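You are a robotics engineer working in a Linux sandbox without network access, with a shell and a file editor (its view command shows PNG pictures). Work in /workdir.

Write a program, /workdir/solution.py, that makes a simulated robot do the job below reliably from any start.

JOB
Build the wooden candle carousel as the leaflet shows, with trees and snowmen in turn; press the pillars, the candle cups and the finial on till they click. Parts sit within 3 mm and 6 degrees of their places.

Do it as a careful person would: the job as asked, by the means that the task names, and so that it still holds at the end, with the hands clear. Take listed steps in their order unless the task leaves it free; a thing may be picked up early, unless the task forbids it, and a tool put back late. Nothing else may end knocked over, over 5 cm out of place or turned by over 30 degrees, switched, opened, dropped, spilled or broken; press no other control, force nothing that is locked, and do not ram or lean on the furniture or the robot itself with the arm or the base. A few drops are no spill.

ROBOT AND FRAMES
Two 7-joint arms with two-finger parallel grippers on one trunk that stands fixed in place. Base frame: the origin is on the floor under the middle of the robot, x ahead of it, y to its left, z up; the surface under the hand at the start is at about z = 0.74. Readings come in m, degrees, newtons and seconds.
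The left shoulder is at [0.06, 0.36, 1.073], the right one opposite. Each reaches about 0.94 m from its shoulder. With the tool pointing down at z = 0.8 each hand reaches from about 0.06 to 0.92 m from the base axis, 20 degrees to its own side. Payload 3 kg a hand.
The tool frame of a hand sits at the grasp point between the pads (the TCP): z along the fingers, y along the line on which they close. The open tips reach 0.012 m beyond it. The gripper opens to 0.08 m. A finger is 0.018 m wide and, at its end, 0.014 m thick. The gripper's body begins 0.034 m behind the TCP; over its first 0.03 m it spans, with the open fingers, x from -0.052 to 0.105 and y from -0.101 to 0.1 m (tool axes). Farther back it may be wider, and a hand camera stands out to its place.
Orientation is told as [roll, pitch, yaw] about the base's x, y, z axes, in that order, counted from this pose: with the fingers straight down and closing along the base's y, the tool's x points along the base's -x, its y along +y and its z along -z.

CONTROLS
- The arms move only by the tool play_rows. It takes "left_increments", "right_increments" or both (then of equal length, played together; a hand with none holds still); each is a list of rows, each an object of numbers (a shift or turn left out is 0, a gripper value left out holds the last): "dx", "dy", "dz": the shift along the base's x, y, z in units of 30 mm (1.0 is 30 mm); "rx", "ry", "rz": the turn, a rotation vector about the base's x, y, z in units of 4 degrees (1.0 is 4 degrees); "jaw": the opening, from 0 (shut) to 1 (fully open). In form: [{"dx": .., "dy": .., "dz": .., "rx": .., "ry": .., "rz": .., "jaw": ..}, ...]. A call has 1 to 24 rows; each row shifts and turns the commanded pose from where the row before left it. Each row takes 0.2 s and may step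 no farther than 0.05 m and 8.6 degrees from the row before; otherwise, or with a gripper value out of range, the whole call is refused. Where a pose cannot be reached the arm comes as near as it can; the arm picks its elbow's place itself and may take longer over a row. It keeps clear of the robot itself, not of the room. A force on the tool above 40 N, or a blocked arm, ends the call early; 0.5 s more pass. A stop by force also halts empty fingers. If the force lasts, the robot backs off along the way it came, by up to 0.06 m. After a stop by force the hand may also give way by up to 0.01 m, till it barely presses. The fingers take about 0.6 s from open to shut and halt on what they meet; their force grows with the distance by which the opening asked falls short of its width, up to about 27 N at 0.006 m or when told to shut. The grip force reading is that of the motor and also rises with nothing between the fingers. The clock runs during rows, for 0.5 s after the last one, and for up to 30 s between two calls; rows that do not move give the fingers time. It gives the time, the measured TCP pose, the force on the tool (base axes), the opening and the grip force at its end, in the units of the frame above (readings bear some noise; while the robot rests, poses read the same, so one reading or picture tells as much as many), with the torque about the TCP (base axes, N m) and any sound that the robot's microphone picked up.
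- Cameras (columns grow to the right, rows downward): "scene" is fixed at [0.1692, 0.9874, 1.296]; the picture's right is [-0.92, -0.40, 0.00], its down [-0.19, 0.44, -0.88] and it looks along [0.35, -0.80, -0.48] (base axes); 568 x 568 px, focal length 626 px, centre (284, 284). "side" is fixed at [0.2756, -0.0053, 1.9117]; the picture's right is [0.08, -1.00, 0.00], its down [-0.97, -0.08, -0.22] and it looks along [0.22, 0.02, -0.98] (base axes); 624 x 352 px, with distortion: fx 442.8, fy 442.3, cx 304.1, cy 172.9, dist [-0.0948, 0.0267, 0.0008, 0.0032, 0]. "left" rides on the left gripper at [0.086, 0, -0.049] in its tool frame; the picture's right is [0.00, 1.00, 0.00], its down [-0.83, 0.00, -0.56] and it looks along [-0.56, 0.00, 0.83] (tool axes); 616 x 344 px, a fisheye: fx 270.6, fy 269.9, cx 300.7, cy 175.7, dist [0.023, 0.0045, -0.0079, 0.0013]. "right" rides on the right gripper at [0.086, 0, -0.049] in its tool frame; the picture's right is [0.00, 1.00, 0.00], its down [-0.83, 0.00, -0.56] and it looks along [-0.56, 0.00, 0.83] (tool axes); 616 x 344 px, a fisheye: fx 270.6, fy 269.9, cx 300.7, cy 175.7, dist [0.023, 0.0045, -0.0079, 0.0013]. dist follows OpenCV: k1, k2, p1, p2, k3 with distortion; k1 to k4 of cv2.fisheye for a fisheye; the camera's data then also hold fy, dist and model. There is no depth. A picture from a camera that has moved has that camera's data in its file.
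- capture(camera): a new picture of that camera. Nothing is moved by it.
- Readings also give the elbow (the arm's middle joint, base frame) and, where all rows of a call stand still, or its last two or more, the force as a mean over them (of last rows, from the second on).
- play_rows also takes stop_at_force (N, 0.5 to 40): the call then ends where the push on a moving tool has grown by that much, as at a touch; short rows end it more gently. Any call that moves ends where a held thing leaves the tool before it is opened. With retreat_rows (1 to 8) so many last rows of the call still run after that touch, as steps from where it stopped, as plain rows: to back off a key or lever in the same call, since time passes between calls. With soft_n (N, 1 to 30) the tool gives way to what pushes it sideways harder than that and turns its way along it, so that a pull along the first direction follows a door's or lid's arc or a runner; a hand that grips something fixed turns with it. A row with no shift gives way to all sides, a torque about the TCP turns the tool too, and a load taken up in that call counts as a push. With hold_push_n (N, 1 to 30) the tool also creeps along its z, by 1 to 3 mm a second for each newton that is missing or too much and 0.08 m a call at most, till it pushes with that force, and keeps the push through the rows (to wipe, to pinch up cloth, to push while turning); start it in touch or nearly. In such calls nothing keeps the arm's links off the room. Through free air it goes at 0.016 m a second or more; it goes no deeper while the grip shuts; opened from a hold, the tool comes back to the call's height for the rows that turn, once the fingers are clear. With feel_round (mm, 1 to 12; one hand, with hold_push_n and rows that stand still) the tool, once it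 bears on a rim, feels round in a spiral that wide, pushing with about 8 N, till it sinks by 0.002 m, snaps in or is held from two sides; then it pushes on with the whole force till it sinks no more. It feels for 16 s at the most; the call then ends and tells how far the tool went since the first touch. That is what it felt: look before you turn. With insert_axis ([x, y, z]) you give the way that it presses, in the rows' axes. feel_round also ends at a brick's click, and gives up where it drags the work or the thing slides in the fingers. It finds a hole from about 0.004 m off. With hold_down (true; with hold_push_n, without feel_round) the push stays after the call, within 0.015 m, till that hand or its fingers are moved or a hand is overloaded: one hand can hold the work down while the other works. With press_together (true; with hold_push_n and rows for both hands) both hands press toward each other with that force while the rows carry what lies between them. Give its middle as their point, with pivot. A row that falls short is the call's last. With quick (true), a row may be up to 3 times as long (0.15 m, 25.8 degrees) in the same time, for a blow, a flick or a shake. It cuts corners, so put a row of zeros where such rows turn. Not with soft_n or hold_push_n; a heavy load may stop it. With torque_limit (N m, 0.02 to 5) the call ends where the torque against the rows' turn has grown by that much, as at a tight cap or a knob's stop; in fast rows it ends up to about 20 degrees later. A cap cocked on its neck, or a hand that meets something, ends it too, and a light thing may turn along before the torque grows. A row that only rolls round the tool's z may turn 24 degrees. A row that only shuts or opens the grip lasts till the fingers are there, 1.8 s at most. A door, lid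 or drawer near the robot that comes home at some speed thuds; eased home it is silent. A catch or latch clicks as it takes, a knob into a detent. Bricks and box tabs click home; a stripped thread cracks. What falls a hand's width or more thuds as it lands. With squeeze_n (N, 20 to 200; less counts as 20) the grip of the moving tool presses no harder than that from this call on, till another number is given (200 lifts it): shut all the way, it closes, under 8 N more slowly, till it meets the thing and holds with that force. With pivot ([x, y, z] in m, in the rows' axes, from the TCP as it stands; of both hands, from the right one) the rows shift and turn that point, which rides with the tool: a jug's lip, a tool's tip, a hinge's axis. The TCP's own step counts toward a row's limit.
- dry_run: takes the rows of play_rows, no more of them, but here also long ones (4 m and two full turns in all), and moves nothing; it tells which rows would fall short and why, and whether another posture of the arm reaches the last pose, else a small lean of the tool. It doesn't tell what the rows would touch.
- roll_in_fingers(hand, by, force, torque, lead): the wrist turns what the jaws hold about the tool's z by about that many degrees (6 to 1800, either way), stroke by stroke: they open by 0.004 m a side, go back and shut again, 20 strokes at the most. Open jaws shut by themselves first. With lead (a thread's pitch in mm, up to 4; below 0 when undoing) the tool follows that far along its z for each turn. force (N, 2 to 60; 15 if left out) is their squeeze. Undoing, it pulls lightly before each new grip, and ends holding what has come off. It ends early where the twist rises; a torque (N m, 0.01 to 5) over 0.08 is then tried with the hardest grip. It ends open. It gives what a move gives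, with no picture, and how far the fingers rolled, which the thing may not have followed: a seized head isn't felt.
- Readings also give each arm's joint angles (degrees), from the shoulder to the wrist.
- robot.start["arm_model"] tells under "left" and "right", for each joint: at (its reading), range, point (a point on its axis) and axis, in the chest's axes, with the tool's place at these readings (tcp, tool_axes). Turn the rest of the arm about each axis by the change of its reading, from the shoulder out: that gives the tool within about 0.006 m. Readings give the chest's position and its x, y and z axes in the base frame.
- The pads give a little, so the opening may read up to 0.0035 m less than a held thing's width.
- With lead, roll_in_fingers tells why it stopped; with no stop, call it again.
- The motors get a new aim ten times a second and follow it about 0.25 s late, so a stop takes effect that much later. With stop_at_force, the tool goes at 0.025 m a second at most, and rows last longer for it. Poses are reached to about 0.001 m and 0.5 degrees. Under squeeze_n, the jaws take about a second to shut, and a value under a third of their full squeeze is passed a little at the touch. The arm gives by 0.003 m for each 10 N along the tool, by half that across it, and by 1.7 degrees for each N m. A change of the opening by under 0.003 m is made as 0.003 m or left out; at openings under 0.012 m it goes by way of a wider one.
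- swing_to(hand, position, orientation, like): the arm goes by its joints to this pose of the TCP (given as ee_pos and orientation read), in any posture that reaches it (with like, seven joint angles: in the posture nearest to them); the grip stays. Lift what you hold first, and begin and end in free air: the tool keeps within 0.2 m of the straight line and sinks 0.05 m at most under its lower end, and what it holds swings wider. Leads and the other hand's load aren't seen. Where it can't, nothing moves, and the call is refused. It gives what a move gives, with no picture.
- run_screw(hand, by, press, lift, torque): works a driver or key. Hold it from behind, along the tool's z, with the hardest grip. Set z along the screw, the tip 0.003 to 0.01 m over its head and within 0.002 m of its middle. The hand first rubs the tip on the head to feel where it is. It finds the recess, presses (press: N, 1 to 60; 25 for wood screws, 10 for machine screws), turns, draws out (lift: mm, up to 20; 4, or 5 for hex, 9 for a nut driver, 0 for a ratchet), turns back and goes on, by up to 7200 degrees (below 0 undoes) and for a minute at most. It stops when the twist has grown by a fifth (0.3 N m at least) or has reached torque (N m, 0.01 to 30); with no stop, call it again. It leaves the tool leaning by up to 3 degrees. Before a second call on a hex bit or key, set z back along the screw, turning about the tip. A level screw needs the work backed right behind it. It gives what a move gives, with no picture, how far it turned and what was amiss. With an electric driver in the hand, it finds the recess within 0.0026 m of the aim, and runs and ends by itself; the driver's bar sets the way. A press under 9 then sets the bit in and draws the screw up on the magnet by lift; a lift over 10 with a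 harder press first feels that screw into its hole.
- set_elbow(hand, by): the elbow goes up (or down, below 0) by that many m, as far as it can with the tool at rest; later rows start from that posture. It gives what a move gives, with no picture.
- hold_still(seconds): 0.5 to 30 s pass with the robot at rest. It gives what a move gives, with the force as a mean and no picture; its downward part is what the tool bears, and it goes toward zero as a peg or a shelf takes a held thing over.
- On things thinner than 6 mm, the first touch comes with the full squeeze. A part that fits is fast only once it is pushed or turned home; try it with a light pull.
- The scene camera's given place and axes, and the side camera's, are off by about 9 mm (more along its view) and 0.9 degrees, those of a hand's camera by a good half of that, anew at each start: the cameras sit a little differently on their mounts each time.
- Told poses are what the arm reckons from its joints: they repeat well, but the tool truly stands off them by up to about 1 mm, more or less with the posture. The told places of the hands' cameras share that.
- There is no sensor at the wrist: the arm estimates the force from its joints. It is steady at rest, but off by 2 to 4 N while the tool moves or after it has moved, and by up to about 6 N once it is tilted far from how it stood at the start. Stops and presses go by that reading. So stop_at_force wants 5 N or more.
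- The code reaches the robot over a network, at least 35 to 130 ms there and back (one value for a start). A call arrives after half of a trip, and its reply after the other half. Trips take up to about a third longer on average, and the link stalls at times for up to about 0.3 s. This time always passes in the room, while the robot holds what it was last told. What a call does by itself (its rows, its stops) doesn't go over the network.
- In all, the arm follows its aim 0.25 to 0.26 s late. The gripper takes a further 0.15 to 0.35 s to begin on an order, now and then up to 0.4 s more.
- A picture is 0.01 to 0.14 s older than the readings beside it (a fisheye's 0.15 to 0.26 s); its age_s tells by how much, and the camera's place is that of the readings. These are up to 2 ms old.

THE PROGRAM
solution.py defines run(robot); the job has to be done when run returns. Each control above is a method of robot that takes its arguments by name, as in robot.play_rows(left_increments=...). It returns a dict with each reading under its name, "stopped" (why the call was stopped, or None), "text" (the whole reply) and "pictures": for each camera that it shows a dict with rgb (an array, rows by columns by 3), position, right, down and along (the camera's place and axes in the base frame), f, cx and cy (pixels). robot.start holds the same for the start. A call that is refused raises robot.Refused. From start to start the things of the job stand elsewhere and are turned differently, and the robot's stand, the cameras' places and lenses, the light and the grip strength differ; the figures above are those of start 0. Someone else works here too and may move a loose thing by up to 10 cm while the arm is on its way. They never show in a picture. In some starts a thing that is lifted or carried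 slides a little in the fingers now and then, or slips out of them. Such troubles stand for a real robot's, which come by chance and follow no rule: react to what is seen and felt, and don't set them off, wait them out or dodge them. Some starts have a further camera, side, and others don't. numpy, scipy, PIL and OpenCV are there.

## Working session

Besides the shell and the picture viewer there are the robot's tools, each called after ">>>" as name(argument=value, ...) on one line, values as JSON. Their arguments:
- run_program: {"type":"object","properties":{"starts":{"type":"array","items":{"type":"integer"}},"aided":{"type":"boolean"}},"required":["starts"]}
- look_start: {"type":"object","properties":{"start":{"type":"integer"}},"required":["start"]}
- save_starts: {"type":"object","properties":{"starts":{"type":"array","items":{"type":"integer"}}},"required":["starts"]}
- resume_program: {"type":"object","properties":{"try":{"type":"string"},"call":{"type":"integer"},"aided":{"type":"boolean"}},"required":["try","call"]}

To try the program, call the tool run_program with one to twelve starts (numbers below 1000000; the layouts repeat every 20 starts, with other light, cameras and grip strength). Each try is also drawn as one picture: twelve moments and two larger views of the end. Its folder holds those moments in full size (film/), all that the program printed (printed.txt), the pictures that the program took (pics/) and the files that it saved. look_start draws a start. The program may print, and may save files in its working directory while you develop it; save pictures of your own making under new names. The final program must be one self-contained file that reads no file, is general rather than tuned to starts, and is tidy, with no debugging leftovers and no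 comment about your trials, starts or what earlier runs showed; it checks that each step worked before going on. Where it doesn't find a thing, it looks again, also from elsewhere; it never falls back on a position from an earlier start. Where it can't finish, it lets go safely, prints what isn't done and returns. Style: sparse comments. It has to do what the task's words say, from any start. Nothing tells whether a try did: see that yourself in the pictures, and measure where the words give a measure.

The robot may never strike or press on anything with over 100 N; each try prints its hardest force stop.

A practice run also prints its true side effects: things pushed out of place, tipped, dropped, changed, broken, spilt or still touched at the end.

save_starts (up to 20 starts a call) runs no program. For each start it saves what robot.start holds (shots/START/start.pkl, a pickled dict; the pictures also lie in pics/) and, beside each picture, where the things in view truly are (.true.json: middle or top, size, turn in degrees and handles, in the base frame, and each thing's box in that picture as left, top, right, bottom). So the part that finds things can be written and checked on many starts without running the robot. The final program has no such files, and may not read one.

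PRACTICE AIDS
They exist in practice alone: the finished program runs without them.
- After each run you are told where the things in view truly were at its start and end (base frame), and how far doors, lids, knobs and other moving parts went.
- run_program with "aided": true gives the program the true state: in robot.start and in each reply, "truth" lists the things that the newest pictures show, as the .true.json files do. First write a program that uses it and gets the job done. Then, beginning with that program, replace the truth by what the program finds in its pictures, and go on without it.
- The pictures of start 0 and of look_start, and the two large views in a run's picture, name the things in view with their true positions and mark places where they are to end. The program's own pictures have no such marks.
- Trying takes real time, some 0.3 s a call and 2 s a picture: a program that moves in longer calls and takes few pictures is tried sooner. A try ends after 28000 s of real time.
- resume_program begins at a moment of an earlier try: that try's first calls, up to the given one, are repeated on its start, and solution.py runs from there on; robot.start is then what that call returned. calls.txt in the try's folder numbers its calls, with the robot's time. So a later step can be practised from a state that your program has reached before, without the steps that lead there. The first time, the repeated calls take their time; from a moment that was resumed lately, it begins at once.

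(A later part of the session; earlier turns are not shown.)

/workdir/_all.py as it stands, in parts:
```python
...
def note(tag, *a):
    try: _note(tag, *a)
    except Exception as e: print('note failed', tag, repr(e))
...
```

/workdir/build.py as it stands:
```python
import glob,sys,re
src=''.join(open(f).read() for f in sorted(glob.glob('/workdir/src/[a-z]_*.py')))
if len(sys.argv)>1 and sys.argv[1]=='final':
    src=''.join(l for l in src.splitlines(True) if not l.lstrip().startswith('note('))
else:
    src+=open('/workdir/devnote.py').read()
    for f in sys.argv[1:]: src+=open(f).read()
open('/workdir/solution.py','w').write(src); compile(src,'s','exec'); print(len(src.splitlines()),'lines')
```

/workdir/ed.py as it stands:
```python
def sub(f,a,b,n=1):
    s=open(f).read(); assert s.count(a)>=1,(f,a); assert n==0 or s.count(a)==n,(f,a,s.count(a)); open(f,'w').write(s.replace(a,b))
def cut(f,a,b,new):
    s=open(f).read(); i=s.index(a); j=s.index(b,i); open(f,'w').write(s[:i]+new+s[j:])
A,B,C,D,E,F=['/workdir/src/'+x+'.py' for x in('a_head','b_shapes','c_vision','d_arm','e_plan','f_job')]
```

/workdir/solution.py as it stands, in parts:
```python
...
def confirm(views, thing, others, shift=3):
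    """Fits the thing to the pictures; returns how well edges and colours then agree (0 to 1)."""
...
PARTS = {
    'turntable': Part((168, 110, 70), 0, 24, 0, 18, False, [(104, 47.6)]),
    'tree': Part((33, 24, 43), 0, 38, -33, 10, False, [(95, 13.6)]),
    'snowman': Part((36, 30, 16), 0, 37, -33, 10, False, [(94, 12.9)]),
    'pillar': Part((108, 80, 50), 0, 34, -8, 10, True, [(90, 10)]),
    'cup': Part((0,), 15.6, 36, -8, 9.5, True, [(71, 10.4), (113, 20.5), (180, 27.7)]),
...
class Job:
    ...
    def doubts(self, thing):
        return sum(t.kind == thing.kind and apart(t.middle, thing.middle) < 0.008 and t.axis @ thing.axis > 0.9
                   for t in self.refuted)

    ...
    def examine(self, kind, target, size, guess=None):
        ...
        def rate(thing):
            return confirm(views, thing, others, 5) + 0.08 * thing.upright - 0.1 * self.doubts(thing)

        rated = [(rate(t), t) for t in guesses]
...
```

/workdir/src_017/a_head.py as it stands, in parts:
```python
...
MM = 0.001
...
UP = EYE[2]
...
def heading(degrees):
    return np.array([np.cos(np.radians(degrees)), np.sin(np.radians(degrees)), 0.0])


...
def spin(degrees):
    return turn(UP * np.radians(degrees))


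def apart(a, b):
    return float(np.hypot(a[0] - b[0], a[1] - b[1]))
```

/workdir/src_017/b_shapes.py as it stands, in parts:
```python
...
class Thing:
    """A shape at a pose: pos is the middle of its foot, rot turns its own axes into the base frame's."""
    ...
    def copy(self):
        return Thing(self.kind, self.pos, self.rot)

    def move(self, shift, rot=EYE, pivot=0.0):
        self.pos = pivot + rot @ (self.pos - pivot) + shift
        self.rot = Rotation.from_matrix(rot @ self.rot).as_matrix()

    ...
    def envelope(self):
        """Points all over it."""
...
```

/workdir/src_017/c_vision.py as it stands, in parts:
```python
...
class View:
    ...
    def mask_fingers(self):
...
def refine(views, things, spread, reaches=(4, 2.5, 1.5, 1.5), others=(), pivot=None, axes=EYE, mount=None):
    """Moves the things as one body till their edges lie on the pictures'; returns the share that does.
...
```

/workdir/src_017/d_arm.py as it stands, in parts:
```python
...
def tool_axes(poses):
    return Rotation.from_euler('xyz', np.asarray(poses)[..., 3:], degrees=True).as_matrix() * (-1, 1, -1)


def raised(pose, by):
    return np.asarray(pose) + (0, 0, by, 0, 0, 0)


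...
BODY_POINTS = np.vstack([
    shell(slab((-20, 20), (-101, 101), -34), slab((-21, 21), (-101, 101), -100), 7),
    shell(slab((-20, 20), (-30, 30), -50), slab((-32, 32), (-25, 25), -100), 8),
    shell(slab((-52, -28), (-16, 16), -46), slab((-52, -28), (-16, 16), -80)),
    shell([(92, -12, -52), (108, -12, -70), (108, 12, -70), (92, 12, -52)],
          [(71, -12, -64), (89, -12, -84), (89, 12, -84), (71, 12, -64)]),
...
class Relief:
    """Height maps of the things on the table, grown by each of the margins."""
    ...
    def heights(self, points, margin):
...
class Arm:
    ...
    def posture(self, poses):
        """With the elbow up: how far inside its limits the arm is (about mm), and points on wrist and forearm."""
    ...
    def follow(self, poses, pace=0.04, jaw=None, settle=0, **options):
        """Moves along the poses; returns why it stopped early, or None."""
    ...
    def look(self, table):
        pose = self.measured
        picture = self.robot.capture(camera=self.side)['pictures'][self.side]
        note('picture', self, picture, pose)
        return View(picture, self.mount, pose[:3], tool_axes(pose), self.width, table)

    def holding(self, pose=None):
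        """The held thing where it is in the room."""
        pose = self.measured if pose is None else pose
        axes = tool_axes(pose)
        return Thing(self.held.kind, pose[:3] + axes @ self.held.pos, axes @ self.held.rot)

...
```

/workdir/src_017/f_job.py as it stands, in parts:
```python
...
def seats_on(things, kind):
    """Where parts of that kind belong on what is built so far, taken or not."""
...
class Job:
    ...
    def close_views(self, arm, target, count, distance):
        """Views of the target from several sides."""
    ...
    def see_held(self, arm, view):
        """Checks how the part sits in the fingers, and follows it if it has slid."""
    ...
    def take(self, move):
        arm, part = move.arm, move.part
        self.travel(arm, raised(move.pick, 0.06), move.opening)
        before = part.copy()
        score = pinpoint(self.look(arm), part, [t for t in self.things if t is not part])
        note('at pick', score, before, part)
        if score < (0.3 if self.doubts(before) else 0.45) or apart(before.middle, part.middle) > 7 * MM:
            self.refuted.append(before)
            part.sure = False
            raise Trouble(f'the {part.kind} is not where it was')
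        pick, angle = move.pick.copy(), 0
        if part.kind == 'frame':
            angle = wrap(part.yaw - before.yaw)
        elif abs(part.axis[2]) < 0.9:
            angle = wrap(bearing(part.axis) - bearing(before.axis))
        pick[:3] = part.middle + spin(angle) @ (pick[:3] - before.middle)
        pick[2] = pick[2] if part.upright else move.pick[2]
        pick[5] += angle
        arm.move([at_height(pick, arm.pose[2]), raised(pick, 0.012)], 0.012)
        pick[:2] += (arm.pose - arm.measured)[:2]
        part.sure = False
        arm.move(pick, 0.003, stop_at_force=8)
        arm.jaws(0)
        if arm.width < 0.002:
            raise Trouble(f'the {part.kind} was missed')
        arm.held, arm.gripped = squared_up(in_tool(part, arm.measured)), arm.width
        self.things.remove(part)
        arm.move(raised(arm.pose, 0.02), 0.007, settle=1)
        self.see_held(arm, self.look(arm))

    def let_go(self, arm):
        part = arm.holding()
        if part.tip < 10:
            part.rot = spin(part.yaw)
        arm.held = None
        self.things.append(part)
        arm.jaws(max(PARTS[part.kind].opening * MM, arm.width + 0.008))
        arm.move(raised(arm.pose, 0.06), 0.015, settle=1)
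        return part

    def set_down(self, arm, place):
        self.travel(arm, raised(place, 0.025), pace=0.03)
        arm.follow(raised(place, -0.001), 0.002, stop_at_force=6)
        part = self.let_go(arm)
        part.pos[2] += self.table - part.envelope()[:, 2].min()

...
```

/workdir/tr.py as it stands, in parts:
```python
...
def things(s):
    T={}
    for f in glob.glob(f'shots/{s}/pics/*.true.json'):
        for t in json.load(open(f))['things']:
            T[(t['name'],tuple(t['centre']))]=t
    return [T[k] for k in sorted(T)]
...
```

View /workdir/v/a.jpg

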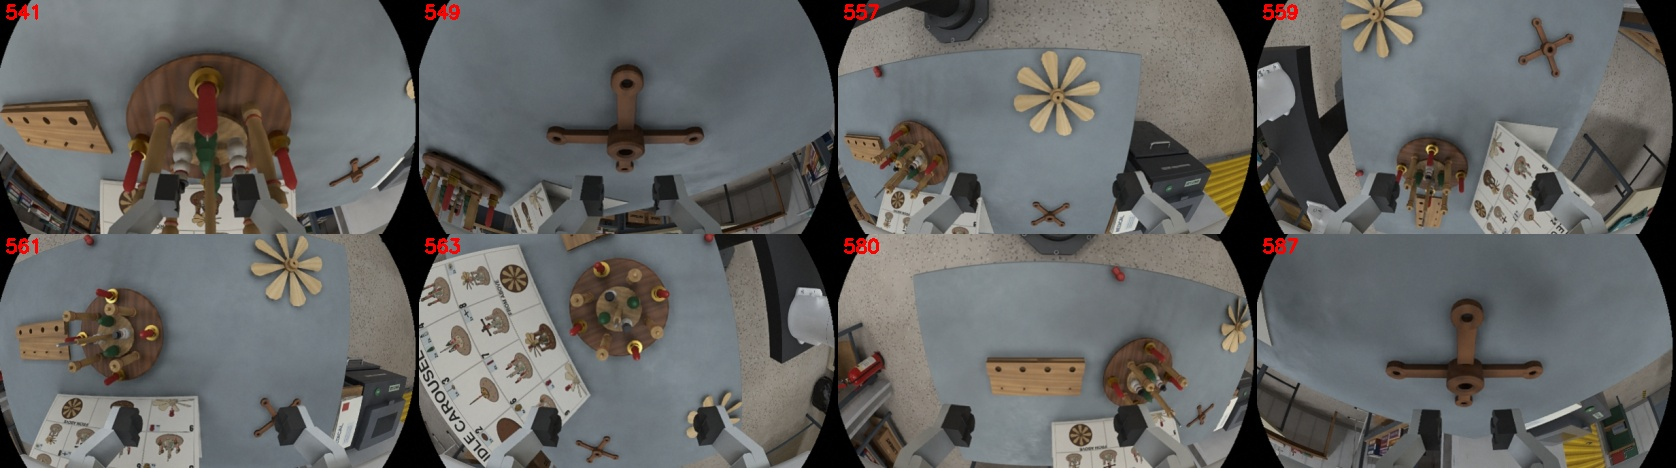

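```bash
cd /workdir; python3 - <<'EOF'
from ed import *
sub(F,'''        arm.move(raised(arm.pose, 0.02), 0.007, settle=1)
        self.see_held(arm, self.look(arm))
''','''        arm.move(raised(arm.pose, 0.02), 0.007, settle=1)
        if part.kind == 'fan':
            self.draw_out(arm)
        self.see_held(arm, self.look(arm))

    def draw_out(self, arm):
        """Draws the held part out sideways from under whatever it would catch on the way up."""
        relief, ways = Relief(self.things, self.table), []
        points = np.vstack([arm.holding().envelope(), arm.pose[:3] + BODY_POINTS[::2] @ tool_axes(arm.pose).T])
        for angle in range(0, 360, 10):
            shifts = np.arange(0, 0.1, 0.004)[:, None] * heading(angle)
            caught = (relief.heights(points + shifts[:, None], 7) > points[:, 2]).sum(1)
            ways += [(caught[:i].sum(), arm.pose + np.r_[shifts[i], 0, 0, 0]) for i in np.flatnonzero(caught == 0)[:1]]
        cost, pose = min((w for w in ways if arm.posture(w[1][None])[0] > 0), key=lambda w: w[0], default=(0, None))
        note('draw out', cost, arm.pose, pose)
        if cost:
            arm.follow(pose, 0.004, settle=1)
''')
EOF
cat > fresh.py <<'EOF'


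_locate = Job.locate
def _locate2(self):
    _locate(self)
    for t in self.built:
        t.fast = True
Job.locate = _locate2
EOF
python3 build.py fresh.py
```

```text
2054 lines
```

>>> resume_program(try="017_start405", call=557)

```text
start 405: the program ran to its end; ended at 1246 s after 161 calls; force stops 0; side effects: none; picture: runs/018_start405/film.png
truly, at the start (base frame, m): carousel base middle [0.462, 0.222, 0.761], turned -79.0 degrees; carousel turntable middle [0.617, 0.432, 0.835], turned 78.0 degrees; wooden snowman middle [0.36, -0.085, 0.77], turned 102.0 degrees; red candle middle [0.528, -0.005, 0.779], turned -86.0 degrees; wooden fir tree middle [0.406, 0.032, 0.771], turned -162.0 degrees; red candle middle [0.533, -0.065, 0.779], turned -86.0 degrees; wooden snowman middle [0.392, -0.025, 0.77], turned -149.0 degrees; red candle middle [0.537, -0.125, 0.779], turned -86.0 degrees; wooden fir tree middle [0.469, 0.006, 0.771], turned 48.0 degrees; red candle middle [0.541, -0.184, 0.779], turned -86.0 degrees; carousel top frame middle [0.696, 0.624, 0.751], turned 11.0 degrees; carousel fan middle [0.381, 0.588, 0.757], turned 21.0 degrees; carousel pillar middle [0.592, 0.0, 0.81], turned -86.0 degrees; candle cup middle [0.332, 0.043, 0.754], turned -9.0 degrees; carousel pillar middle [0.596, -0.06, 0.81], turned -86.0 degrees; candle cup middle [0.449, -0.197, 0.754], turned 61.0 degrees
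truly, at the end (base frame, m): carousel base middle [0.461, 0.222, 0.761], turned -80.0 degrees; carousel turntable middle [0.461, 0.222, 0.86], turned -105.0 degrees; wooden snowman middle [0.43, 0.23, 0.804], turned -56.0 degrees; red candle middle [0.374, 0.206, 0.81], turned -50.0 degrees; wooden fir tree middle [0.453, 0.191, 0.805], turned 95.0 degrees; red candle middle [0.445, 0.309, 0.81], turned -61.0 degrees; wooden snowman middle [0.492, 0.213, 0.804], turned 158.0 degrees; red candle middle [0.476, 0.135, 0.81], turned -110.0 degrees; wooden fir tree middle [0.47, 0.252, 0.805], turned 59.0 degrees; red candle middle [0.547, 0.237, 0.81], turned -89.0 degrees; carousel top frame middle [0.46, 0.222, 0.888], turned -80.0 degrees; carousel fan middle [0.599, 0.197, 0.777], turned 120.0 degrees; carousel pillar middle [0.407, 0.26, 0.825], turned -86.0 degrees; candle cup middle [0.547, 0.238, 0.776], turned -10.0 degrees; carousel pillar middle [0.515, 0.184, 0.825], turned -87.0 degrees; candle cup middle [0.476, 0.136, 0.776], turned -1.0 degrees
the base is not in sight; looking again
the base is not in sight; looking again
the base is not in sight; looking again
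the base is not in sight; looking again
the base is not in sight; looking again
the base is not in sight; looking again
the base is not in sight; looking again
the base is not in sight; looking again
Not done: turntable, tree and snowman, pillar, cup, candle, frame, fan, finial
```

```bash
cd /workdir; cat > fresh.py <<'EOF'


_init = Job.__init__
def _init2(self, robot):
    _init(self, robot)
    base = Thing('base', (0.461, 0.222, 0.741), spin(-80)); base.seated = True
    self.things = [base]
    for kind in ('turntable', 'tree', 'snowman', 'pillar', 'cup', 'candle', 'frame'):
        seats = seats_on(self.things, kind)
        if kind == 'turntable': seats[0].rot = spin(-105)
        if kind == 'tree': seats = [s for s in seats if min(apart(s.pos, p) for p in ((0.453, 0.191), (0.47, 0.252))) < 0.01]
        for s in seats:
            s.seated = s.fast = s.sure = True; self.things.append(s)
    self.home = base.copy()
    self.area = cv2.convexHull(np.float32([(0.33, 0.04), (0.36, -0.085), (0.45, -0.2), (0.6, -0.18), (0.7, 0.62), (0.38, 0.59)]))
def _place(self, arm, views):
    share = refine(views, self.built, (0.2, 0.2, 0.2, 0, 0, 0.2), (12, 8, 5, 3, 2, 1.5), mount=arm.mount)
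    arm.mount.known = True
    for view in views: view.mask_fingers()
    views = views + self.close_views(arm, self.things[0].pos + UP * 0.02, 5, 0.25)
    share = refine(views, self.built, (0.2, 0.2, 0.2, 0, 0, 0.2), (7, 5, 3, 2, 1.5), mount=arm.mount)
    note('place', share, arm.mount.error / MM)
Job.__init__, Job.place_camera = _init2, _place
EOF
python3 build.py fresh.py
```

```text
2069 lines
```

>>> resume_program(try="017_start405", call=557)

```text
start 405: the program ran to its end; ended at 1324 s after 153 calls; force stops 0; side effects: none; picture: runs/019_start405/film.png
truly, at the start (base frame, m): carousel base middle [0.462, 0.222, 0.761], turned -79.0 degrees; carousel turntable middle [0.617, 0.432, 0.835], turned 78.0 degrees; wooden snowman middle [0.36, -0.085, 0.77], turned 102.0 degrees; red candle middle [0.528, -0.005, 0.779], turned -86.0 degrees; wooden fir tree middle [0.406, 0.032, 0.771], turned -162.0 degrees; red candle middle [0.533, -0.065, 0.779], turned -86.0 degrees; wooden snowman middle [0.392, -0.025, 0.77], turned -149.0 degrees; red candle middle [0.537, -0.125, 0.779], turned -86.0 degrees; wooden fir tree middle [0.469, 0.006, 0.771], turned 48.0 degrees; red candle middle [0.541, -0.184, 0.779], turned -86.0 degrees; carousel top frame middle [0.696, 0.624, 0.751], turned 11.0 degrees; carousel fan middle [0.381, 0.588, 0.757], turned 21.0 degrees; carousel pillar middle [0.592, 0.0, 0.81], turned -86.0 degrees; candle cup middle [0.332, 0.043, 0.754], turned -9.0 degrees; carousel pillar middle [0.596, -0.06, 0.81], turned -86.0 degrees; candle cup middle [0.449, -0.197, 0.754], turned 61.0 degrees
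truly, at the end (base frame, m): carousel base middle [0.461, 0.222, 0.761], turned -80.0 degrees; carousel turntable middle [0.461, 0.222, 0.86], turned -105.0 degrees; wooden snowman middle [0.43, 0.23, 0.804], turned -56.0 degrees; red candle middle [0.374, 0.206, 0.81], turned -50.0 degrees; wooden fir tree middle [0.452, 0.191, 0.805], turned 95.0 degrees; red candle middle [0.445, 0.309, 0.81], turned -61.0 degrees; wooden snowman middle [0.491, 0.213, 0.804], turned 157.0 degrees; red candle middle [0.476, 0.135, 0.81], turned -110.0 degrees; wooden fir tree middle [0.469, 0.252, 0.805], turned 59.0 degrees; red candle middle [0.548, 0.238, 0.81], turned -89.0 degrees; carousel top frame middle [0.461, 0.222, 0.888], turned -80.0 degrees; carousel fan middle [0.461, 0.222, 0.929], turned 71.0 degrees; carousel pillar middle [0.407, 0.26, 0.825], turned -86.0 degrees; candle cup middle [0.547, 0.238, 0.776], turned -10.0 degrees; carousel pillar middle [0.515, 0.184, 0.825], turned -87.0 degrees; candle cup middle [0.476, 0.135, 0.776], turned -1.0 degrees
The carousel is built.
```

```bash
cd /workdir; awk '/examined/{p=1} p' runs/019_start405/log.txt | cut -c1-190 | head -50
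```

```text
1199.4 examined 5 <fan 595.4 198.5 759.8 tip14.3 -60.2> [0.89 <fan 595.4 198.2 760.4 tip14.3 -60.2> 0.88 <fan 600.2 195.4 782.4 tip165.8 149.1> 0.88 <fan 595.4 198.2 760.4 tip14.3 -14.0>]
1209.4   play l 24  [507.5 382.3 980.7|-0.2 -3.3 -114.4] F [0.40 0.90 -0.70] w60.1 q [11 -9 -15 143 1 48 -118]   
1212.2   play l 11  [482.5 422.4 861.1|0.0 -9.8 -153.8] F [-1.30 0.60 0.90] w60.1 q [12 7 -20 145 9 38 -170]   
1213.1   play l 0 elbow [482.5 422.4 861.2|0.0 -9.8 -153.8] F [-1.30 0.60 0.90] w60.1 q [12 7 -20 145 9 38 -170]   [left hand out of reach, approached as far as the arm can]
1213.1 picture 26
1214.1   play l 0 elbow [482.5 422.4 861.2|0.0 -9.8 -153.8] F [-1.30 0.60 0.90] w60.1 q [12 7 -20 145 9 38 -170]   [left hand out of reach, approached as far as the arm can]
1218.7   play l 20  [431.5 446.0 859.6|-0.2 -10.2 -77.1] F [-0.60 0.00 -0.20] w60.1 q [10 -2 -24 158 23 25 -112]   
1219.6   play l 0 elbow [431.5 446.0 859.7|-0.2 -10.2 -77.1] F [-0.50 0.10 -0.20] w60.1 q [10 -2 -24 158 23 25 -112]   [left hand out of reach, approached as far as the arm can]
1219.6 picture 27
1220.7   play l 0 elbow [431.5 446.0 859.7|-0.2 -10.2 -77.1] F [-0.50 0.00 -0.20] w60.1 q [10 -2 -24 158 23 25 -112]   [left hand out of reach, approached as far as the arm can]
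1225.3   play l 20  [464.9 400.1 902.7|-0.1 25.0 -0.9] F [-1.80 0.60 0.80] w60.1 q [-7 6 2 136 -3 63 -4]   
1225.3 picture 28
1230.0   play l 19  [445.8 424.6 867.3|0.1 25.0 75.9] F [-1.30 0.40 0.00] w60.1 q [-13 3 -3 148 31 46 35]   
1230.0 picture 29
1230.0 examined 4 <finial 427.1 389.7 748.9 tip84.2 38.3> [0.95 <finial 427.1 389.4 749.9 tip83.5 38.0> 0.95 <finial 427.2 389.4 749.9 tip83.4 38.2> 0.94 <finial 427.1 389.4 750.0 tip83.7 37
1230.0 state 1 real 138
1230.0 dry left ok
1230.0 move cost 0.4 left <fan 595.4 198.2 760.4 tip14.3 -60.2> pick [602.6 193.9 793.4|0.0 16.0 -31.1] -> <fan 460.9 221.3 913.0 tip0.0 -60.3> place [460.9 221.3 947.1|0.0 1.7 -84.0]
1237.1   play l 24  [601.5 193.9 853.8|-0.2 16.0 -31.3] F [-2.20 -0.10 -0.40] w38.1 q [5 29 14 110 -12 58 -5]   
1238.0   play l 0 elbow [601.5 193.9 853.9|-0.2 16.0 -31.2] F [-2.10 -0.10 -0.40] w38.1 q [5 29 14 110 -12 58 -5]   [left hand out of reach, approached as far as the arm can]
1238.0 picture 30
1238.0 at pick 0.83 <fan 595.4 198.2 760.4 tip14.3 -60.2> <fan 595.5 198.6 760.6 tip14.5 -60.3>
1240.2   play l 7  [602.7 194.0 804.3|0.3 15.8 -31.1] F [-0.30 0.40 0.60] w38.1 q [6 35 12 110 -14 52 -4]   
1242.2   play l 7 {'stop_at_force': 8} [602.5 194.5 793.1|0.3 15.8 -31.1] F [-1.40 0.30 0.40] w38.1 q [6 36 12 110 -14 51 -4]   
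1243.4   play l 1  [603.2 194.6 794.1|0.3 15.8 -31.3] F [0.50 1.10 2.70] w21.7 q [6 36 12 110 -14 52 -4]   
1245.2   play l 6  [602.5 194.4 813.1|0.2 15.8 -31.2] F [-0.30 0.80 1.20] w21.7 q [6 34 13 110 -14 53 -4]   
1245.2 draw out 29 [602.7 194.5 813.4|0.0 16.0 -31.1] [627.0 180.5 813.4|0.0 16.0 -31.1]
1248.0   play l 11  [626.5 180.3 813.0|0.3 15.8 -31.1] F [-1.30 0.60 -0.40] w21.7 q [7 37 12 103 -14 56 -4]   
1248.0 picture 31
1248.0 held fan 0.74 [0.77 -0.11 0.57]
1251.2   play l 0 elbow [626.5 180.4 813.1|0.3 15.8 -31.1] F [-1.30 0.60 -0.40] w21.7 q [7 37 12 103 -14 56 -4]   [left hand out of reach, approached as far as the arm can]
1255.3   play l 17  [461.1 222.3 1030.4|-0.3 1.0 -83.8] F [-0.80 -1.50 -0.60] w21.7 q [5 -19 14 144 4 55 -68]   
1256.2   play l 0 elbow [461.1 222.3 1030.3|-0.3 1.0 -83.8] F [-0.80 -1.50 -0.50] w21.7 q [5 -19 14 144 4 55 -68]   [left hand out of reach, approached as far as the arm can]
1256.2 picture 32
1256.2 held fan 0.80 [0.71 -0.04 0.13]
1256.2 track 0.76 <base 460.9 221.1 741.2 tip0.0 -80.0 S>
1261.2   play l 9  [461.3 222.7 995.8|0.3 0.9 -84.2] F [-1.40 0.50 -0.30] w21.7 q [5 -16 14 147 4 48 -68]   
1261.2 aimed <fan 461.2 220.9 913.2 tip0.0 -60.3> [0.29 0.15 48.65]
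1261.2 picture 33
1261.2 held fan 0.81 [0.16 -0.03 0.07]
1261.2 track 0.75 <base 460.8 220.6 741.2 tip0.0 -80.1 S>
1265.1   play l 3  [460.8 222.7 992.6|0.3 0.9 -84.2] F [-1.70 -0.40 -0.60] w21.7 q [5 -15 14 148 4 48 -68]   
1265.1 aimed <fan 461.1 220.4 913.2 tip0.0 -60.3> [-0.08 0.45 45.53]
1270.5   play l 24 {'stop_at_force': 10} [461.1 222.1 958.8|0.3 0.9 -84.2] F [-1.60 -0.40 -0.80] w21.7 q [5 -11 15 150 3 42 -67]   
1273.1   play l 10 {'stop_at_force': 10} [460.8 221.5 946.1|0.3 0.9 -84.2] F [-0.40 0.10 1.80] w21.7 q [5 -10 15 150 2 39 -67]   
1273.1 pushed fan 0 0 [-0.08 -0.75 -0.97]
1274.2   play l 1  [460.8 221.5 945.2|0.3 0.9 -84.2] F [-0.90 -0.10 -0.20] w37.5 q [5 -10 15 150 2 39 -67]   
1276.4   play l 8  [461.4 221.6 1005.6|0.3 0.9 -84.2] F [-1.40 -0.30 0.40] w37.5 q [6 -17 14 147 4 50 -68]   
1276.4 picture 34
1276.4 turn -0.28 [0.63 0.58 0.60 0.48 0.36] <turntable 461.2 220.4 766.1 tip0.0 -105.6>
```

```bash
cd /workdir; python3 - <<'EOF'
from ed import *
sub(F,'''            return confirm(views, thing, others, 5) + 0.08 * thing.upright - 0.1 * self.doubts(thing)
''','''            score = confirm(views, thing, others, 5) - 0.1 * self.doubts(thing)
            return score + 0.08 * thing.upright + 0.05 * (thing.standing and not PARTS[kind].rests)
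''')
EOF
python3 build.py final; python3 lint.py; rm -rf src_020; cp -r src src_020; cp solution.py final_020.py; grep -n "#" solution.py | cut -c1-150
```

```text
1976 lines
unused global run
unused local outline eye
long []
note 0
44:# ---------------------------------------------------------------- shapes (mm)
342:# ---------------------------------------------------------------- seeing
344:# Mean and spread of each colour as log(r/g), log(g/b), log(g), relative to the table's.
719:# ---------------------------------------------------------------- the arms
720:# A pose is (x, y, z, roll, pitch, yaw) of the TCP; a pitch below 0 leans the hand to its camera's side.
1013:# ---------------------------------------------------------------- planning
1015:# heights: where to grip it along its axis, best first; floor: how low the fingertips may reach on it;
1016:# opening: to pass over it; pitch: the handiest; depth: how far it goes on to its seat;
1017:# rests: how it can lie, as (tip, height of its foot).
1220:# ---------------------------------------------------------------- the job
1227:# Camera x, y, yaw and pitch for the views over the table.
1234:# Sideways tries (mm, ahead and across the hand) for a part that doesn't go on.
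1294:    # What is where
1320:    # Getting about
1368:    # Finding things
1587:    # Handling parts
1813:    # Choosing and doing the next move
```

>>> run_program(starts=[410,411,412,413,414,415,416,417,418,419])

```text
start 410: the program ran to its end; ended at 1244 s after 641 calls; force stops 0; side effects: none; picture: runs/020_start410/film.png
truly, at the start (base frame, m): carousel base middle [0.676, 0.097, 0.761], turned -88.0 degrees; carousel turntable middle [0.808, 0.297, 0.835], turned 87.0 degrees; wooden snowman middle [0.823, -0.229, 0.77], turned 109.0 degrees; red candle middle [0.678, -0.11, 0.779], turned -90.0 degrees; wooden fir tree middle [0.521, -0.449, 0.771], turned 10.0 degrees; red candle middle [0.678, -0.17, 0.779], turned -90.0 degrees; wooden snowman middle [0.469, 0.011, 0.77], turned 23.0 degrees; red candle middle [0.678, -0.23, 0.779], turned -90.0 degrees; wooden fir tree middle [0.541, -0.201, 0.771], turned -120.0 degrees; red candle middle [0.678, -0.29, 0.779], turned -90.0 degrees; carousel top frame middle [0.797, 0.476, 0.751], turned 91.0 degrees; carousel fan middle [0.605, 0.514, 0.757], turned 178.0 degrees; carousel pillar middle [0.742, -0.11, 0.81], turned -90.0 degrees; candle cup middle [0.521, 0.066, 0.754], turned -81.0 degrees; carousel pillar middle [0.742, -0.17, 0.81], turned -90.0 degrees; candle cup middle [0.506, -0.127, 0.754], turned 126.0 degrees
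truly, at the end (base frame, m): carousel base middle [0.661, 0.098, 0.761], turned -66.0 degrees; carousel turntable middle [0.66, 0.098, 0.86], turned -174.0 degrees; wooden snowman middle [0.664, 0.066, 0.804], turned 74.0 degrees; red candle middle [0.741, 0.135, 0.81], turned 162.0 degrees; wooden fir tree middle [0.692, 0.102, 0.805], turned 110.0 degrees; red candle middle [0.625, 0.179, 0.81], turned -101.0 degrees; wooden snowman middle [0.657, 0.13, 0.804], turned 48.0 degrees; red candle middle [0.697, 0.018, 0.81], turned -90.0 degrees; wooden fir tree middle [0.629, 0.095, 0.805], turned -21.0 degrees; red candle middle [0.58, 0.062, 0.81], turned -127.0 degrees; carousel top frame middle [0.661, 0.098, 0.888], turned 24.0 degrees; carousel fan middle [0.661, 0.098, 0.929], turned 180.0 degrees; carousel pillar middle [0.684, 0.16, 0.825], turned -124.0 degrees; candle cup middle [0.58, 0.062, 0.776], turned -55.0 degrees; carousel pillar middle [0.637, 0.037, 0.825], turned -88.0 degrees; candle cup middle [0.741, 0.134, 0.776], turned 131.0 degrees
the cup was missed; looking again
The carousel is built.

start 411: the program ran to its end; ended at 1223 s after 658 calls; force stops 0; side effects: none; picture: runs/020_start411/film.png
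truly, at the start (base frame, m): carousel base middle [0.506, 0.047, 0.761], turned -91.0 degrees; carousel turntable middle [0.642, 0.268, 0.835], turned -172.0 degrees; wooden snowman middle [0.415, -0.314, 0.77], turned 151.0 degrees; red candle middle [0.536, -0.111, 0.779], turned -91.0 degrees; wooden fir tree middle [0.33, -0.175, 0.771], turned -77.0 degrees; red candle middle [0.535, -0.171, 0.779], turned -91.0 degrees; wooden snowman middle [0.686, -0.069, 0.77], turned -54.0 degrees; red candle middle [0.534, -0.231, 0.779], turned -91.0 degrees; wooden fir tree middle [0.704, -0.163, 0.771], turned -154.0 degrees; red candle middle [0.533, -0.291, 0.779], turned -91.0 degrees; carousel top frame middle [0.702, 0.471, 0.751], turned -81.0 degrees; carousel fan middle [0.424, 0.484, 0.757], turned -154.0 degrees; carousel pillar middle [0.6, -0.113, 0.81], turned -91.0 degrees; candle cup middle [0.34, -0.119, 0.754], turned -143.0 degrees; carousel pillar middle [0.599, -0.173, 0.81], turned -91.0 degrees; candle cup middle [0.347, 0.058, 0.754], turned -98.0 degrees
truly, at the end (base frame, m): carousel base middle [0.505, 0.046, 0.761], turned -90.0 degrees; carousel turntable middle [0.505, 0.046, 0.86], turned 31.0 degrees; wooden snowman middle [0.489, 0.074, 0.804], turned -80.0 degrees; red candle middle [0.417, 0.046, 0.81], turned 150.0 degrees; wooden fir tree middle [0.478, 0.03, 0.805], turned 101.0 degrees; red candle middle [0.506, 0.134, 0.81], turned -91.0 degrees; wooden snowman middle [0.521, 0.019, 0.804], turned -68.0 degrees; red candle middle [0.505, -0.042, 0.81], turned -91.0 degrees; wooden fir tree middle [0.532, 0.062, 0.805], turned -62.0 degrees; red candle middle [0.594, 0.046, 0.81], turned -67.0 degrees; carousel top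 frame middle [0.506, 0.046, 0.888], turned -90.0 degrees; carousel fan middle [0.505, 0.046, 0.929], turned -154.0 degrees; carousel pillar middle [0.459, 0.093, 0.825], turned -90.0 degrees; candle cup middle [0.506, 0.134, 0.776], turned -95.0 degrees; carousel pillar middle [0.552, 0.092, 0.825], turned -91.0 degrees; candle cup middle [0.417, 0.046, 0.776], turned 82.0 degrees
the right arm stopped: out of reach; looking again
The carousel is built.

start 412: the program ran to its end; ended at 1919 s after 1005 calls; force stops 0; side effects: none; picture: runs/020_start412/film.png
truly, at the start (base frame, m): carousel base middle [0.517, 0.226, 0.761], turned 93.0 degrees; carousel turntable middle [0.708, 0.359, 0.835], turned -87.0 degrees; wooden snowman middle [0.701, 0.207, 0.77], turned 162.0 degrees; red candle middle [0.573, 0.055, 0.779], turned -82.0 degrees; wooden fir tree middle [0.863, -0.153, 0.771], turned -84.0 degrees; red candle middle [0.582, -0.004, 0.779], turned -82.0 degrees; wooden snowman middle [0.562, -0.207, 0.77], turned -104.0 degrees; red candle middle [0.59, -0.064, 0.779], turned -82.0 degrees; wooden fir tree middle [0.487, -0.005, 0.771], turned 12.0 degrees; red candle middle [0.598, -0.123, 0.779], turned -82.0 degrees; carousel top frame middle [0.859, 0.539, 0.751], turned -91.0 degrees; carousel fan middle [0.524, 0.592, 0.757], turned -93.0 degrees; carousel pillar middle [0.637, 0.064, 0.81], turned -82.0 degrees; candle cup middle [0.535, -0.281, 0.754], turned 127.0 degrees; carousel pillar middle [0.645, 0.004, 0.81], turned -82.0 degrees; candle cup middle [0.43, -0.125, 0.754], turned -14.0 degrees
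truly, at the end (base frame, m): carousel base middle [0.516, 0.224, 0.761], turned 91.0 degrees; carousel turntable middle [0.516, 0.224, 0.86], turned 101.0 degrees; wooden snowman middle [0.522, 0.192, 0.804], turned -34.0 degrees; red candle middle [0.428, 0.223, 0.81], turned -142.0 degrees; wooden fir tree middle [0.484, 0.218, 0.805], turned -111.0 degrees; red candle middle [0.515, 0.312, 0.81], turned -71.0 degrees; wooden snowman middle [0.51, 0.256, 0.804], turned 72.0 degrees; red candle middle [0.517, 0.137, 0.81], turned 45.0 degrees; wooden fir tree middle [0.547, 0.23, 0.805], turned -63.0 degrees; red candle middle [0.604, 0.225, 0.81], turned -94.0 degrees; carousel top frame middle [0.516, 0.224, 0.888], turned -180.0 degrees; carousel fan middle [0.516, 0.224, 0.929], turned -90.0 degrees; carousel pillar middle [0.562, 0.271, 0.825], turned -83.0 degrees; candle cup middle [0.517, 0.136, 0.776], turned 116.0 degrees; carousel pillar middle [0.469, 0.27, 0.825], turned -82.0 degrees; candle cup middle [0.604, 0.225, 0.776], turned -12.0 degrees
the turntable does not go on; looking again
not found: snowman; looking again
the cup was missed; looking again
the candle does not go on; looking again
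the left arm stopped: stopped in row 7 (left hand): the held thing left the tool; the commanded pose is now the measured one; looking again
The carousel is built.

start 413: the program ran to its end; ended at 1095 s after 604 calls; force stops 0; side effects: none; picture: runs/020_start413/film.png
truly, at the start (base frame, m): carousel base middle [0.498, 0.107, 0.761], turned -32.0 degrees; carousel turntable middle [0.74, 0.223, 0.835], turned -63.0 degrees; wooden snowman middle [0.744, 0.069, 0.77], turned 122.0 degrees; red candle middle [0.632, -0.158, 0.779], turned -85.0 degrees; wooden fir tree middle [0.499, -0.193, 0.771], turned 172.0 degrees; red candle middle [0.637, -0.218, 0.779], turned -85.0 degrees; wooden snowman middle [0.746, -0.004, 0.77], turned 74.0 degrees; red candle middle [0.643, -0.278, 0.779], turned -85.0 degrees; wooden fir tree middle [0.486, -0.421, 0.771], turned 51.0 degrees; red candle middle [0.648, -0.337, 0.779], turned -85.0 degrees; carousel top frame middle [0.723, 0.488, 0.751], turned 71.0 degrees; carousel fan middle [0.496, 0.429, 0.757], turned 96.0 degrees; carousel pillar middle [0.696, -0.152, 0.81], turned -85.0 degrees; candle cup middle [0.565, -0.16, 0.754], turned -131.0 degrees; carousel pillar middle [0.701, -0.212, 0.81], turned -85.0 degrees; candle cup middle [0.664, -0.421, 0.754], turned 37.0 degrees
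truly, at the end (base frame, m): carousel base middle [0.498, 0.106, 0.761], turned -32.0 degrees; carousel turntable middle [0.498, 0.106, 0.86], turned 177.0 degrees; wooden snowman middle [0.496, 0.075, 0.804], turned -70.0 degrees; red candle middle [0.545, 0.181, 0.81], turned -120.0 degrees; wooden fir tree middle [0.529, 0.105, 0.805], turned 94.0 degrees; red candle middle [0.423, 0.153, 0.81], turned -84.0 degrees; wooden snowman middle [0.499, 0.138, 0.804], turned 50.0 degrees; red candle middle [0.451, 0.031, 0.81], turned -96.0 degrees; wooden fir tree middle [0.465, 0.108, 0.805], turned -69.0 degrees; red candle middle [0.573, 0.059, 0.81], turned -85.0 degrees; carousel top frame middle [0.498, 0.107, 0.888], turned 58.0 degrees; carousel fan middle [0.497, 0.106, 0.929], turned 96.0 degrees; carousel pillar middle [0.483, 0.171, 0.825], turned -86.0 degrees; candle cup middle [0.451, 0.032, 0.776], turned -106.0 degrees; carousel pillar middle [0.513, 0.042, 0.825], turned -84.0 degrees; candle cup middle [0.423, 0.153, 0.776], turned 111.0 degrees
The carousel is built.

start 414: the program ran to its end; ended at 1191 s after 641 calls; force stops 0; side effects: none; picture: runs/020_start414/film.png
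truly, at the start (base frame, m): carousel base middle [0.555, 0.205, 0.761], turned -88.0 degrees; carousel turntable middle [0.696, 0.402, 0.835], turned -65.0 degrees; wooden snowman middle [0.661, -0.283, 0.77], turned 5.0 degrees; red candle middle [0.572, -0.011, 0.779], turned -92.0 degrees; wooden fir tree middle [0.48, 0.022, 0.771], turned -41.0 degrees; red candle middle [0.571, -0.071, 0.779], turned -92.0 degrees; wooden snowman middle [0.732, 0.114, 0.77], turned 149.0 degrees; red candle middle [0.569, -0.131, 0.779], turned -92.0 degrees; wooden fir tree middle [0.739, -0.015, 0.771], turned -4.0 degrees; red candle middle [0.567, -0.191, 0.779], turned -92.0 degrees; carousel top frame middle [0.69, 0.588, 0.751], turned 179.0 degrees; carousel fan middle [0.465, 0.517, 0.757], turned 43.0 degrees; carousel pillar middle [0.636, -0.013, 0.81], turned -92.0 degrees; candle cup middle [0.383, -0.062, 0.754], turned 78.0 degrees; carousel pillar middle [0.635, -0.073, 0.81], turned -92.0 degrees; candle cup middle [0.496, -0.163, 0.754], turned -46.0 degrees
truly, at the end (base frame, m): carousel base middle [0.555, 0.205, 0.761], turned -87.0 degrees; carousel turntable middle [0.555, 0.205, 0.86], turned 95.0 degrees; wooden snowman middle [0.552, 0.237, 0.804], turned 169.0 degrees; red candle middle [0.467, 0.202, 0.81], turned -68.0 degrees; wooden fir tree middle [0.523, 0.202, 0.805], turned 130.0 degrees; red candle middle [0.559, 0.117, 0.81], turned -91.0 degrees; wooden snowman middle [0.558, 0.173, 0.804], turned -127.0 degrees; red candle middle [0.643, 0.21, 0.81], turned -116.0 degrees; wooden fir tree middle [0.587, 0.208, 0.805], turned -77.0 degrees; red candle middle [0.551, 0.294, 0.81], turned -91.0 degrees; carousel top frame middle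 [0.555, 0.205, 0.888], turned 93.0 degrees; carousel fan middle [0.555, 0.205, 0.929], turned 44.0 degrees; carousel pillar middle [0.6, 0.254, 0.825], turned -93.0 degrees; candle cup middle [0.559, 0.118, 0.776], turned 24.0 degrees; carousel pillar middle [0.506, 0.25, 0.825], turned -92.0 degrees; candle cup middle [0.643, 0.209, 0.776], turned -38.0 degrees
the cup was missed; looking again
The carousel is built.

start 415: the program ran to its end; ended at 1077 s after 586 calls; force stops 0; side effects: none; picture: runs/020_start415/film.png
truly, at the start (base frame, m): carousel base middle [0.612, 0.023, 0.761], turned -78.0 degrees; carousel turntable middle [0.732, 0.281, 0.835], turned -93.0 degrees; wooden snowman middle [0.43, -0.02, 0.77], turned 138.0 degrees; red candle middle [0.658, -0.175, 0.779], turned -94.0 degrees; wooden fir tree middle [0.848, -0.358, 0.771], turned -110.0 degrees; red candle middle [0.654, -0.235, 0.779], turned -94.0 degrees; wooden snowman middle [0.497, -0.173, 0.77], turned 146.0 degrees; red candle middle [0.649, -0.295, 0.779], turned -94.0 degrees; wooden fir tree middle [0.448, -0.138, 0.771], turned -160.0 degrees; red candle middle [0.644, -0.355, 0.779], turned -94.0 degrees; carousel top frame middle [0.854, 0.421, 0.751], turned -68.0 degrees; carousel fan middle [0.486, 0.451, 0.757], turned -41.0 degrees; carousel pillar middle [0.722, -0.18, 0.81], turned -94.0 degrees; candle cup middle [0.431, -0.271, 0.754], turned -45.0 degrees; carousel pillar middle [0.718, -0.24, 0.81], turned -94.0 degrees; candle cup middle [0.453, -0.375, 0.754], turned -167.0 degrees
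truly, at the end (base frame, m): carousel base middle [0.611, 0.023, 0.761], turned -79.0 degrees; carousel turntable middle [0.611, 0.024, 0.86], turned 43.0 degrees; wooden snowman middle [0.587, 0.002, 0.804], turned -60.0 degrees; red candle middle [0.594, 0.11, 0.81], turned -131.0 degrees; wooden fir tree middle [0.633, 0.0, 0.805], turned -14.0 degrees; red candle middle [0.524, 0.006, 0.81], turned -155.0 degrees; wooden snowman middle [0.634, 0.046, 0.804], turned -100.0 degrees; red candle middle [0.628, -0.063, 0.81], turned -94.0 degrees; wooden fir tree middle [0.589, 0.047, 0.805], turned -36.0 degrees; red candle middle [0.698, 0.041, 0.81], turned -70.0 degrees; carousel top frame middle [0.611, 0.024, 0.888], turned -169.0 degrees; carousel fan middle [0.611, 0.024, 0.929], turned -41.0 degrees; carousel pillar middle [0.647, 0.078, 0.825], turned -94.0 degrees; candle cup middle [0.697, 0.041, 0.776], turned -54.0 degrees; carousel pillar middle [0.666, -0.013, 0.825], turned -94.0 degrees; candle cup middle [0.593, 0.11, 0.776], turned 159.0 degrees
The carousel is built.

start 416: the program ran to its end; ended at 1070 s after 575 calls; force stops 0; side effects: none; picture: runs/020_start416/film.png
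truly, at the start (base frame, m): carousel base middle [0.684, 0.087, 0.761], turned -94.0 degrees; carousel turntable middle [0.819, 0.285, 0.835], turned 148.0 degrees; wooden snowman middle [0.484, -0.031, 0.77], turned -103.0 degrees; red candle middle [0.61, -0.158, 0.779], turned -91.0 degrees; wooden fir tree middle [0.817, -0.155, 0.771], turned -91.0 degrees; red candle middle [0.609, -0.218, 0.779], turned -91.0 degrees; wooden snowman middle [0.844, -0.023, 0.77], turned -39.0 degrees; red candle middle [0.608, -0.278, 0.779], turned -91.0 degrees; wooden fir tree middle [0.539, -0.34, 0.771], turned -95.0 degrees; red candle middle [0.608, -0.338, 0.779], turned -91.0 degrees; carousel top frame middle [0.814, 0.476, 0.751], turned -172.0 degrees; carousel fan middle [0.564, 0.456, 0.757], turned 150.0 degrees; carousel pillar middle [0.674, -0.158, 0.81], turned -91.0 degrees; candle cup middle [0.722, -0.089, 0.754], turned -56.0 degrees; carousel pillar middle [0.673, -0.218, 0.81], turned -91.0 degrees; candle cup middle [0.522, 0.058, 0.754], turned -83.0 degrees
truly, at the end (base frame, m): carousel base middle [0.665, 0.087, 0.761], turned -69.0 degrees; carousel turntable middle [0.665, 0.087, 0.86], turned -174.0 degrees; wooden snowman middle [0.662, 0.119, 0.804], turned -4.0 degrees; red candle middle [0.748, 0.119, 0.81], turned -151.0 degrees; wooden fir tree middle [0.633, 0.084, 0.805], turned -166.0 degrees; red candle middle [0.634, 0.17, 0.81], turned -102.0 degrees; wooden snowman middle [0.669, 0.055, 0.804], turned 56.0 degrees; red candle middle [0.696, 0.004, 0.81], turned -91.0 degrees; wooden fir tree middle [0.697, 0.091, 0.805], turned -9.0 degrees; red candle middle [0.583, 0.056, 0.81], turned -163.0 degrees; carousel top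 frame middle [0.666, 0.088, 0.888], turned 111.0 degrees; carousel fan middle [0.665, 0.087, 0.929], turned 150.0 degrees; carousel pillar middle [0.692, 0.147, 0.825], turned -115.0 degrees; candle cup middle [0.696, 0.005, 0.776], turned -55.0 degrees; carousel pillar middle [0.638, 0.027, 0.825], turned -91.0 degrees; candle cup middle [0.583, 0.056, 0.776], turned -47.0 degrees
The carousel is built.

start 417: the program ran to its end; ended at 1367 s after 738 calls; force stops 1, the hardest at 40 N; side effects: none; picture: runs/020_start417/film.png
truly, at the start (base frame, m): carousel base middle [0.564, 0.13, 0.761], turned -95.0 degrees; carousel turntable middle [0.648, 0.343, 0.835], turned -103.0 degrees; wooden snowman middle [0.383, 0.266, 0.77], turned 27.0 degrees; red candle middle [0.578, -0.06, 0.779], turned -90.0 degrees; wooden fir tree middle [0.735, -0.221, 0.771], turned 33.0 degrees; red candle middle [0.578, -0.12, 0.779], turned -90.0 degrees; wooden snowman middle [0.389, 0.069, 0.77], turned -123.0 degrees; red candle middle [0.578, -0.18, 0.779], turned -90.0 degrees; wooden fir tree middle [0.513, -0.125, 0.771], turned -47.0 degrees; red candle middle [0.578, -0.24, 0.779], turned -90.0 degrees; carousel top frame middle [0.726, 0.521, 0.751], turned -89.0 degrees; carousel fan middle [0.448, 0.566, 0.757], turned -151.0 degrees; carousel pillar middle [0.642, -0.06, 0.81], turned -90.0 degrees; candle cup middle [0.489, -0.287, 0.754], turned -144.0 degrees; carousel pillar middle [0.642, -0.12, 0.81], turned -90.0 degrees; candle cup middle [0.502, -0.357, 0.754], turned -84.0 degrees
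truly, at the end (base frame, m): carousel base middle [0.562, 0.13, 0.761], turned -95.0 degrees; carousel turntable middle [0.562, 0.129, 0.86], turned -178.0 degrees; wooden snowman middle [0.594, 0.131, 0.804], turned -25.0 degrees; red candle middle [0.474, 0.137, 0.81], turned -66.0 degrees; wooden fir tree middle [0.563, 0.097, 0.805], turned 8.0 degrees; red candle middle [0.65, 0.122, 0.81], turned -89.0 degrees; wooden snowman middle [0.53, 0.128, 0.804], turned 112.0 degrees; red candle middle [0.57, 0.218, 0.81], turned -91.0 degrees; wooden fir tree middle [0.561, 0.161, 0.805], turned -130.0 degrees; red candle middle [0.555, 0.041, 0.81], turned -114.0 degrees; carousel top frame middle [0.562, 0.13, 0.888], turned 175.0 degrees; carousel fan middle [0.562, 0.129, 0.929], turned -158.0 degrees; carousel pillar middle [0.613, 0.172, 0.825], turned -89.0 degrees; candle cup middle [0.555, 0.042, 0.776], turned 175.0 degrees; carousel pillar middle [0.52, 0.18, 0.825], turned -88.0 degrees; candle cup middle [0.475, 0.137, 0.776], turned 164.0 degrees
the left arm stopped: stopped in row 6 (left hand): the held thing left the tool; the commanded pose is now the measured one; looking again
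the cup is not where it was; looking again
The carousel is built.

start 418: the program ran to its end; ended at 1263 s after 664 calls; force stops 0; side effects: none; picture: runs/020_start418/film.png
truly, at the start (base frame, m): carousel base middle [0.62, 0.09, 0.761], turned -90.0 degrees; carousel turntable middle [0.707, 0.292, 0.835], turned -92.0 degrees; wooden snowman middle [0.408, 0.072, 0.77], turned -44.0 degrees; red candle middle [0.607, -0.13, 0.779], turned -90.0 degrees; wooden fir tree middle [0.506, -0.279, 0.771], turned -128.0 degrees; red candle middle [0.608, -0.19, 0.779], turned -90.0 degrees; wooden snowman middle [0.463, 0.063, 0.77], turned 4.0 degrees; red candle middle [0.608, -0.25, 0.779], turned -90.0 degrees; wooden fir tree middle [0.74, -0.296, 0.771], turned -73.0 degrees; red candle middle [0.608, -0.31, 0.779], turned -90.0 degrees; carousel top frame middle [0.757, 0.456, 0.751], turned 63.0 degrees; carousel fan middle [0.497, 0.365, 0.757], turned -59.0 degrees; carousel pillar middle [0.671, -0.13, 0.81], turned -90.0 degrees; candle cup middle [0.43, -0.093, 0.754], turned 51.0 degrees; carousel pillar middle [0.672, -0.19, 0.81], turned -90.0 degrees; candle cup middle [0.74, -0.065, 0.754], turned -1.0 degrees
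truly, at the end (base frame, m): carousel base middle [0.619, 0.09, 0.761], turned -90.0 degrees; carousel turntable middle [0.619, 0.09, 0.86], turned -172.0 degrees; wooden snowman middle [0.651, 0.094, 0.804], turned -101.0 degrees; red candle middle [0.707, 0.09, 0.81], turned -137.0 degrees; wooden fir tree middle [0.615, 0.121, 0.805], turned 161.0 degrees; red candle middle [0.619, 0.178, 0.81], turned -89.0 degrees; wooden snowman middle [0.587, 0.085, 0.804], turned -108.0 degrees; red candle middle [0.619, 0.001, 0.81], turned -89.0 degrees; wooden fir tree middle [0.623, 0.058, 0.805], turned -98.0 degrees; red candle middle [0.531, 0.09, 0.81], turned 176.0 degrees; carousel top frame middle [0.619, 0.09, 0.888], turned 0.0 degrees; carousel fan middle [0.619, 0.09, 0.929], turned -66.0 degrees; carousel pillar middle [0.666, 0.136, 0.825], turned -113.0 degrees; candle cup middle [0.707, 0.09, 0.776], turned 50.0 degrees; carousel pillar middle [0.572, 0.136, 0.825], turned -56.0 degrees; candle cup middle [0.531, 0.089, 0.776], turned -1.0 degrees
the finial is not where it was; looking again
the finial is not in the fingers as it should be; looking again
The carousel is built.

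start 419: the program ran to its end; ended at 1113 s after 603 calls; force stops 0; side effects: none; picture: runs/020_start419/film.png
truly, at the start (base frame, m): carousel base middle [0.524, 0.109, 0.761], turned -62.0 degrees; carousel turntable middle [0.582, 0.329, 0.835], turned -87.0 degrees; wooden snowman middle [0.317, -0.02, 0.77], turned -142.0 degrees; red candle middle [0.555, -0.091, 0.779], turned -85.0 degrees; wooden fir tree middle [0.43, -0.166, 0.771], turned 3.0 degrees; red candle middle [0.56, -0.151, 0.779], turned -85.0 degrees; wooden snowman middle [0.326, 0.157, 0.77], turned -91.0 degrees; red candle middle [0.565, -0.21, 0.779], turned -85.0 degrees; wooden fir tree middle [0.474, -0.072, 0.771], turned -73.0 degrees; red candle middle [0.57, -0.27, 0.779], turned -85.0 degrees; carousel top frame middle [0.737, 0.479, 0.751], turned -22.0 degrees; carousel fan middle [0.379, 0.43, 0.757], turned -108.0 degrees; carousel pillar middle [0.619, -0.085, 0.81], turned -85.0 degrees; candle cup middle [0.321, 0.247, 0.754], turned 171.0 degrees; carousel pillar middle [0.624, -0.145, 0.81], turned -85.0 degrees; candle cup middle [0.38, -0.116, 0.754], turned -63.0 degrees
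truly, at the end (base frame, m): carousel base middle [0.524, 0.111, 0.761], turned -62.0 degrees; carousel turntable middle [0.524, 0.111, 0.86], turned 95.0 degrees; wooden snowman middle [0.492, 0.108, 0.804], turned 42.0 degrees; red candle middle [0.602, 0.153, 0.81], turned -85.0 degrees; wooden fir tree middle [0.521, 0.143, 0.805], turned 161.0 degrees; red candle middle [0.446, 0.069, 0.81], turned -38.0 degrees; wooden snowman middle [0.556, 0.114, 0.804], turned -34.0 degrees; red candle middle [0.482, 0.189, 0.81], turned -85.0 degrees; wooden fir tree middle [0.527, 0.079, 0.805], turned -169.0 degrees; red candle middle [0.566, 0.033, 0.81], turned -85.0 degrees; carousel top frame middle [0.524, 0.112, 0.888], turned -62.0 degrees; carousel fan middle [0.524, 0.111, 0.929], turned -111.0 degrees; carousel pillar middle [0.543, 0.174, 0.825], turned -85.0 degrees; candle cup middle [0.447, 0.069, 0.776], turned 169.0 degrees; carousel pillar middle [0.461, 0.13, 0.825], turned -84.0 degrees; candle cup middle [0.601, 0.153, 0.776], turned -58.0 degrees
the cup is not where it was; looking again
The carousel is built.
```

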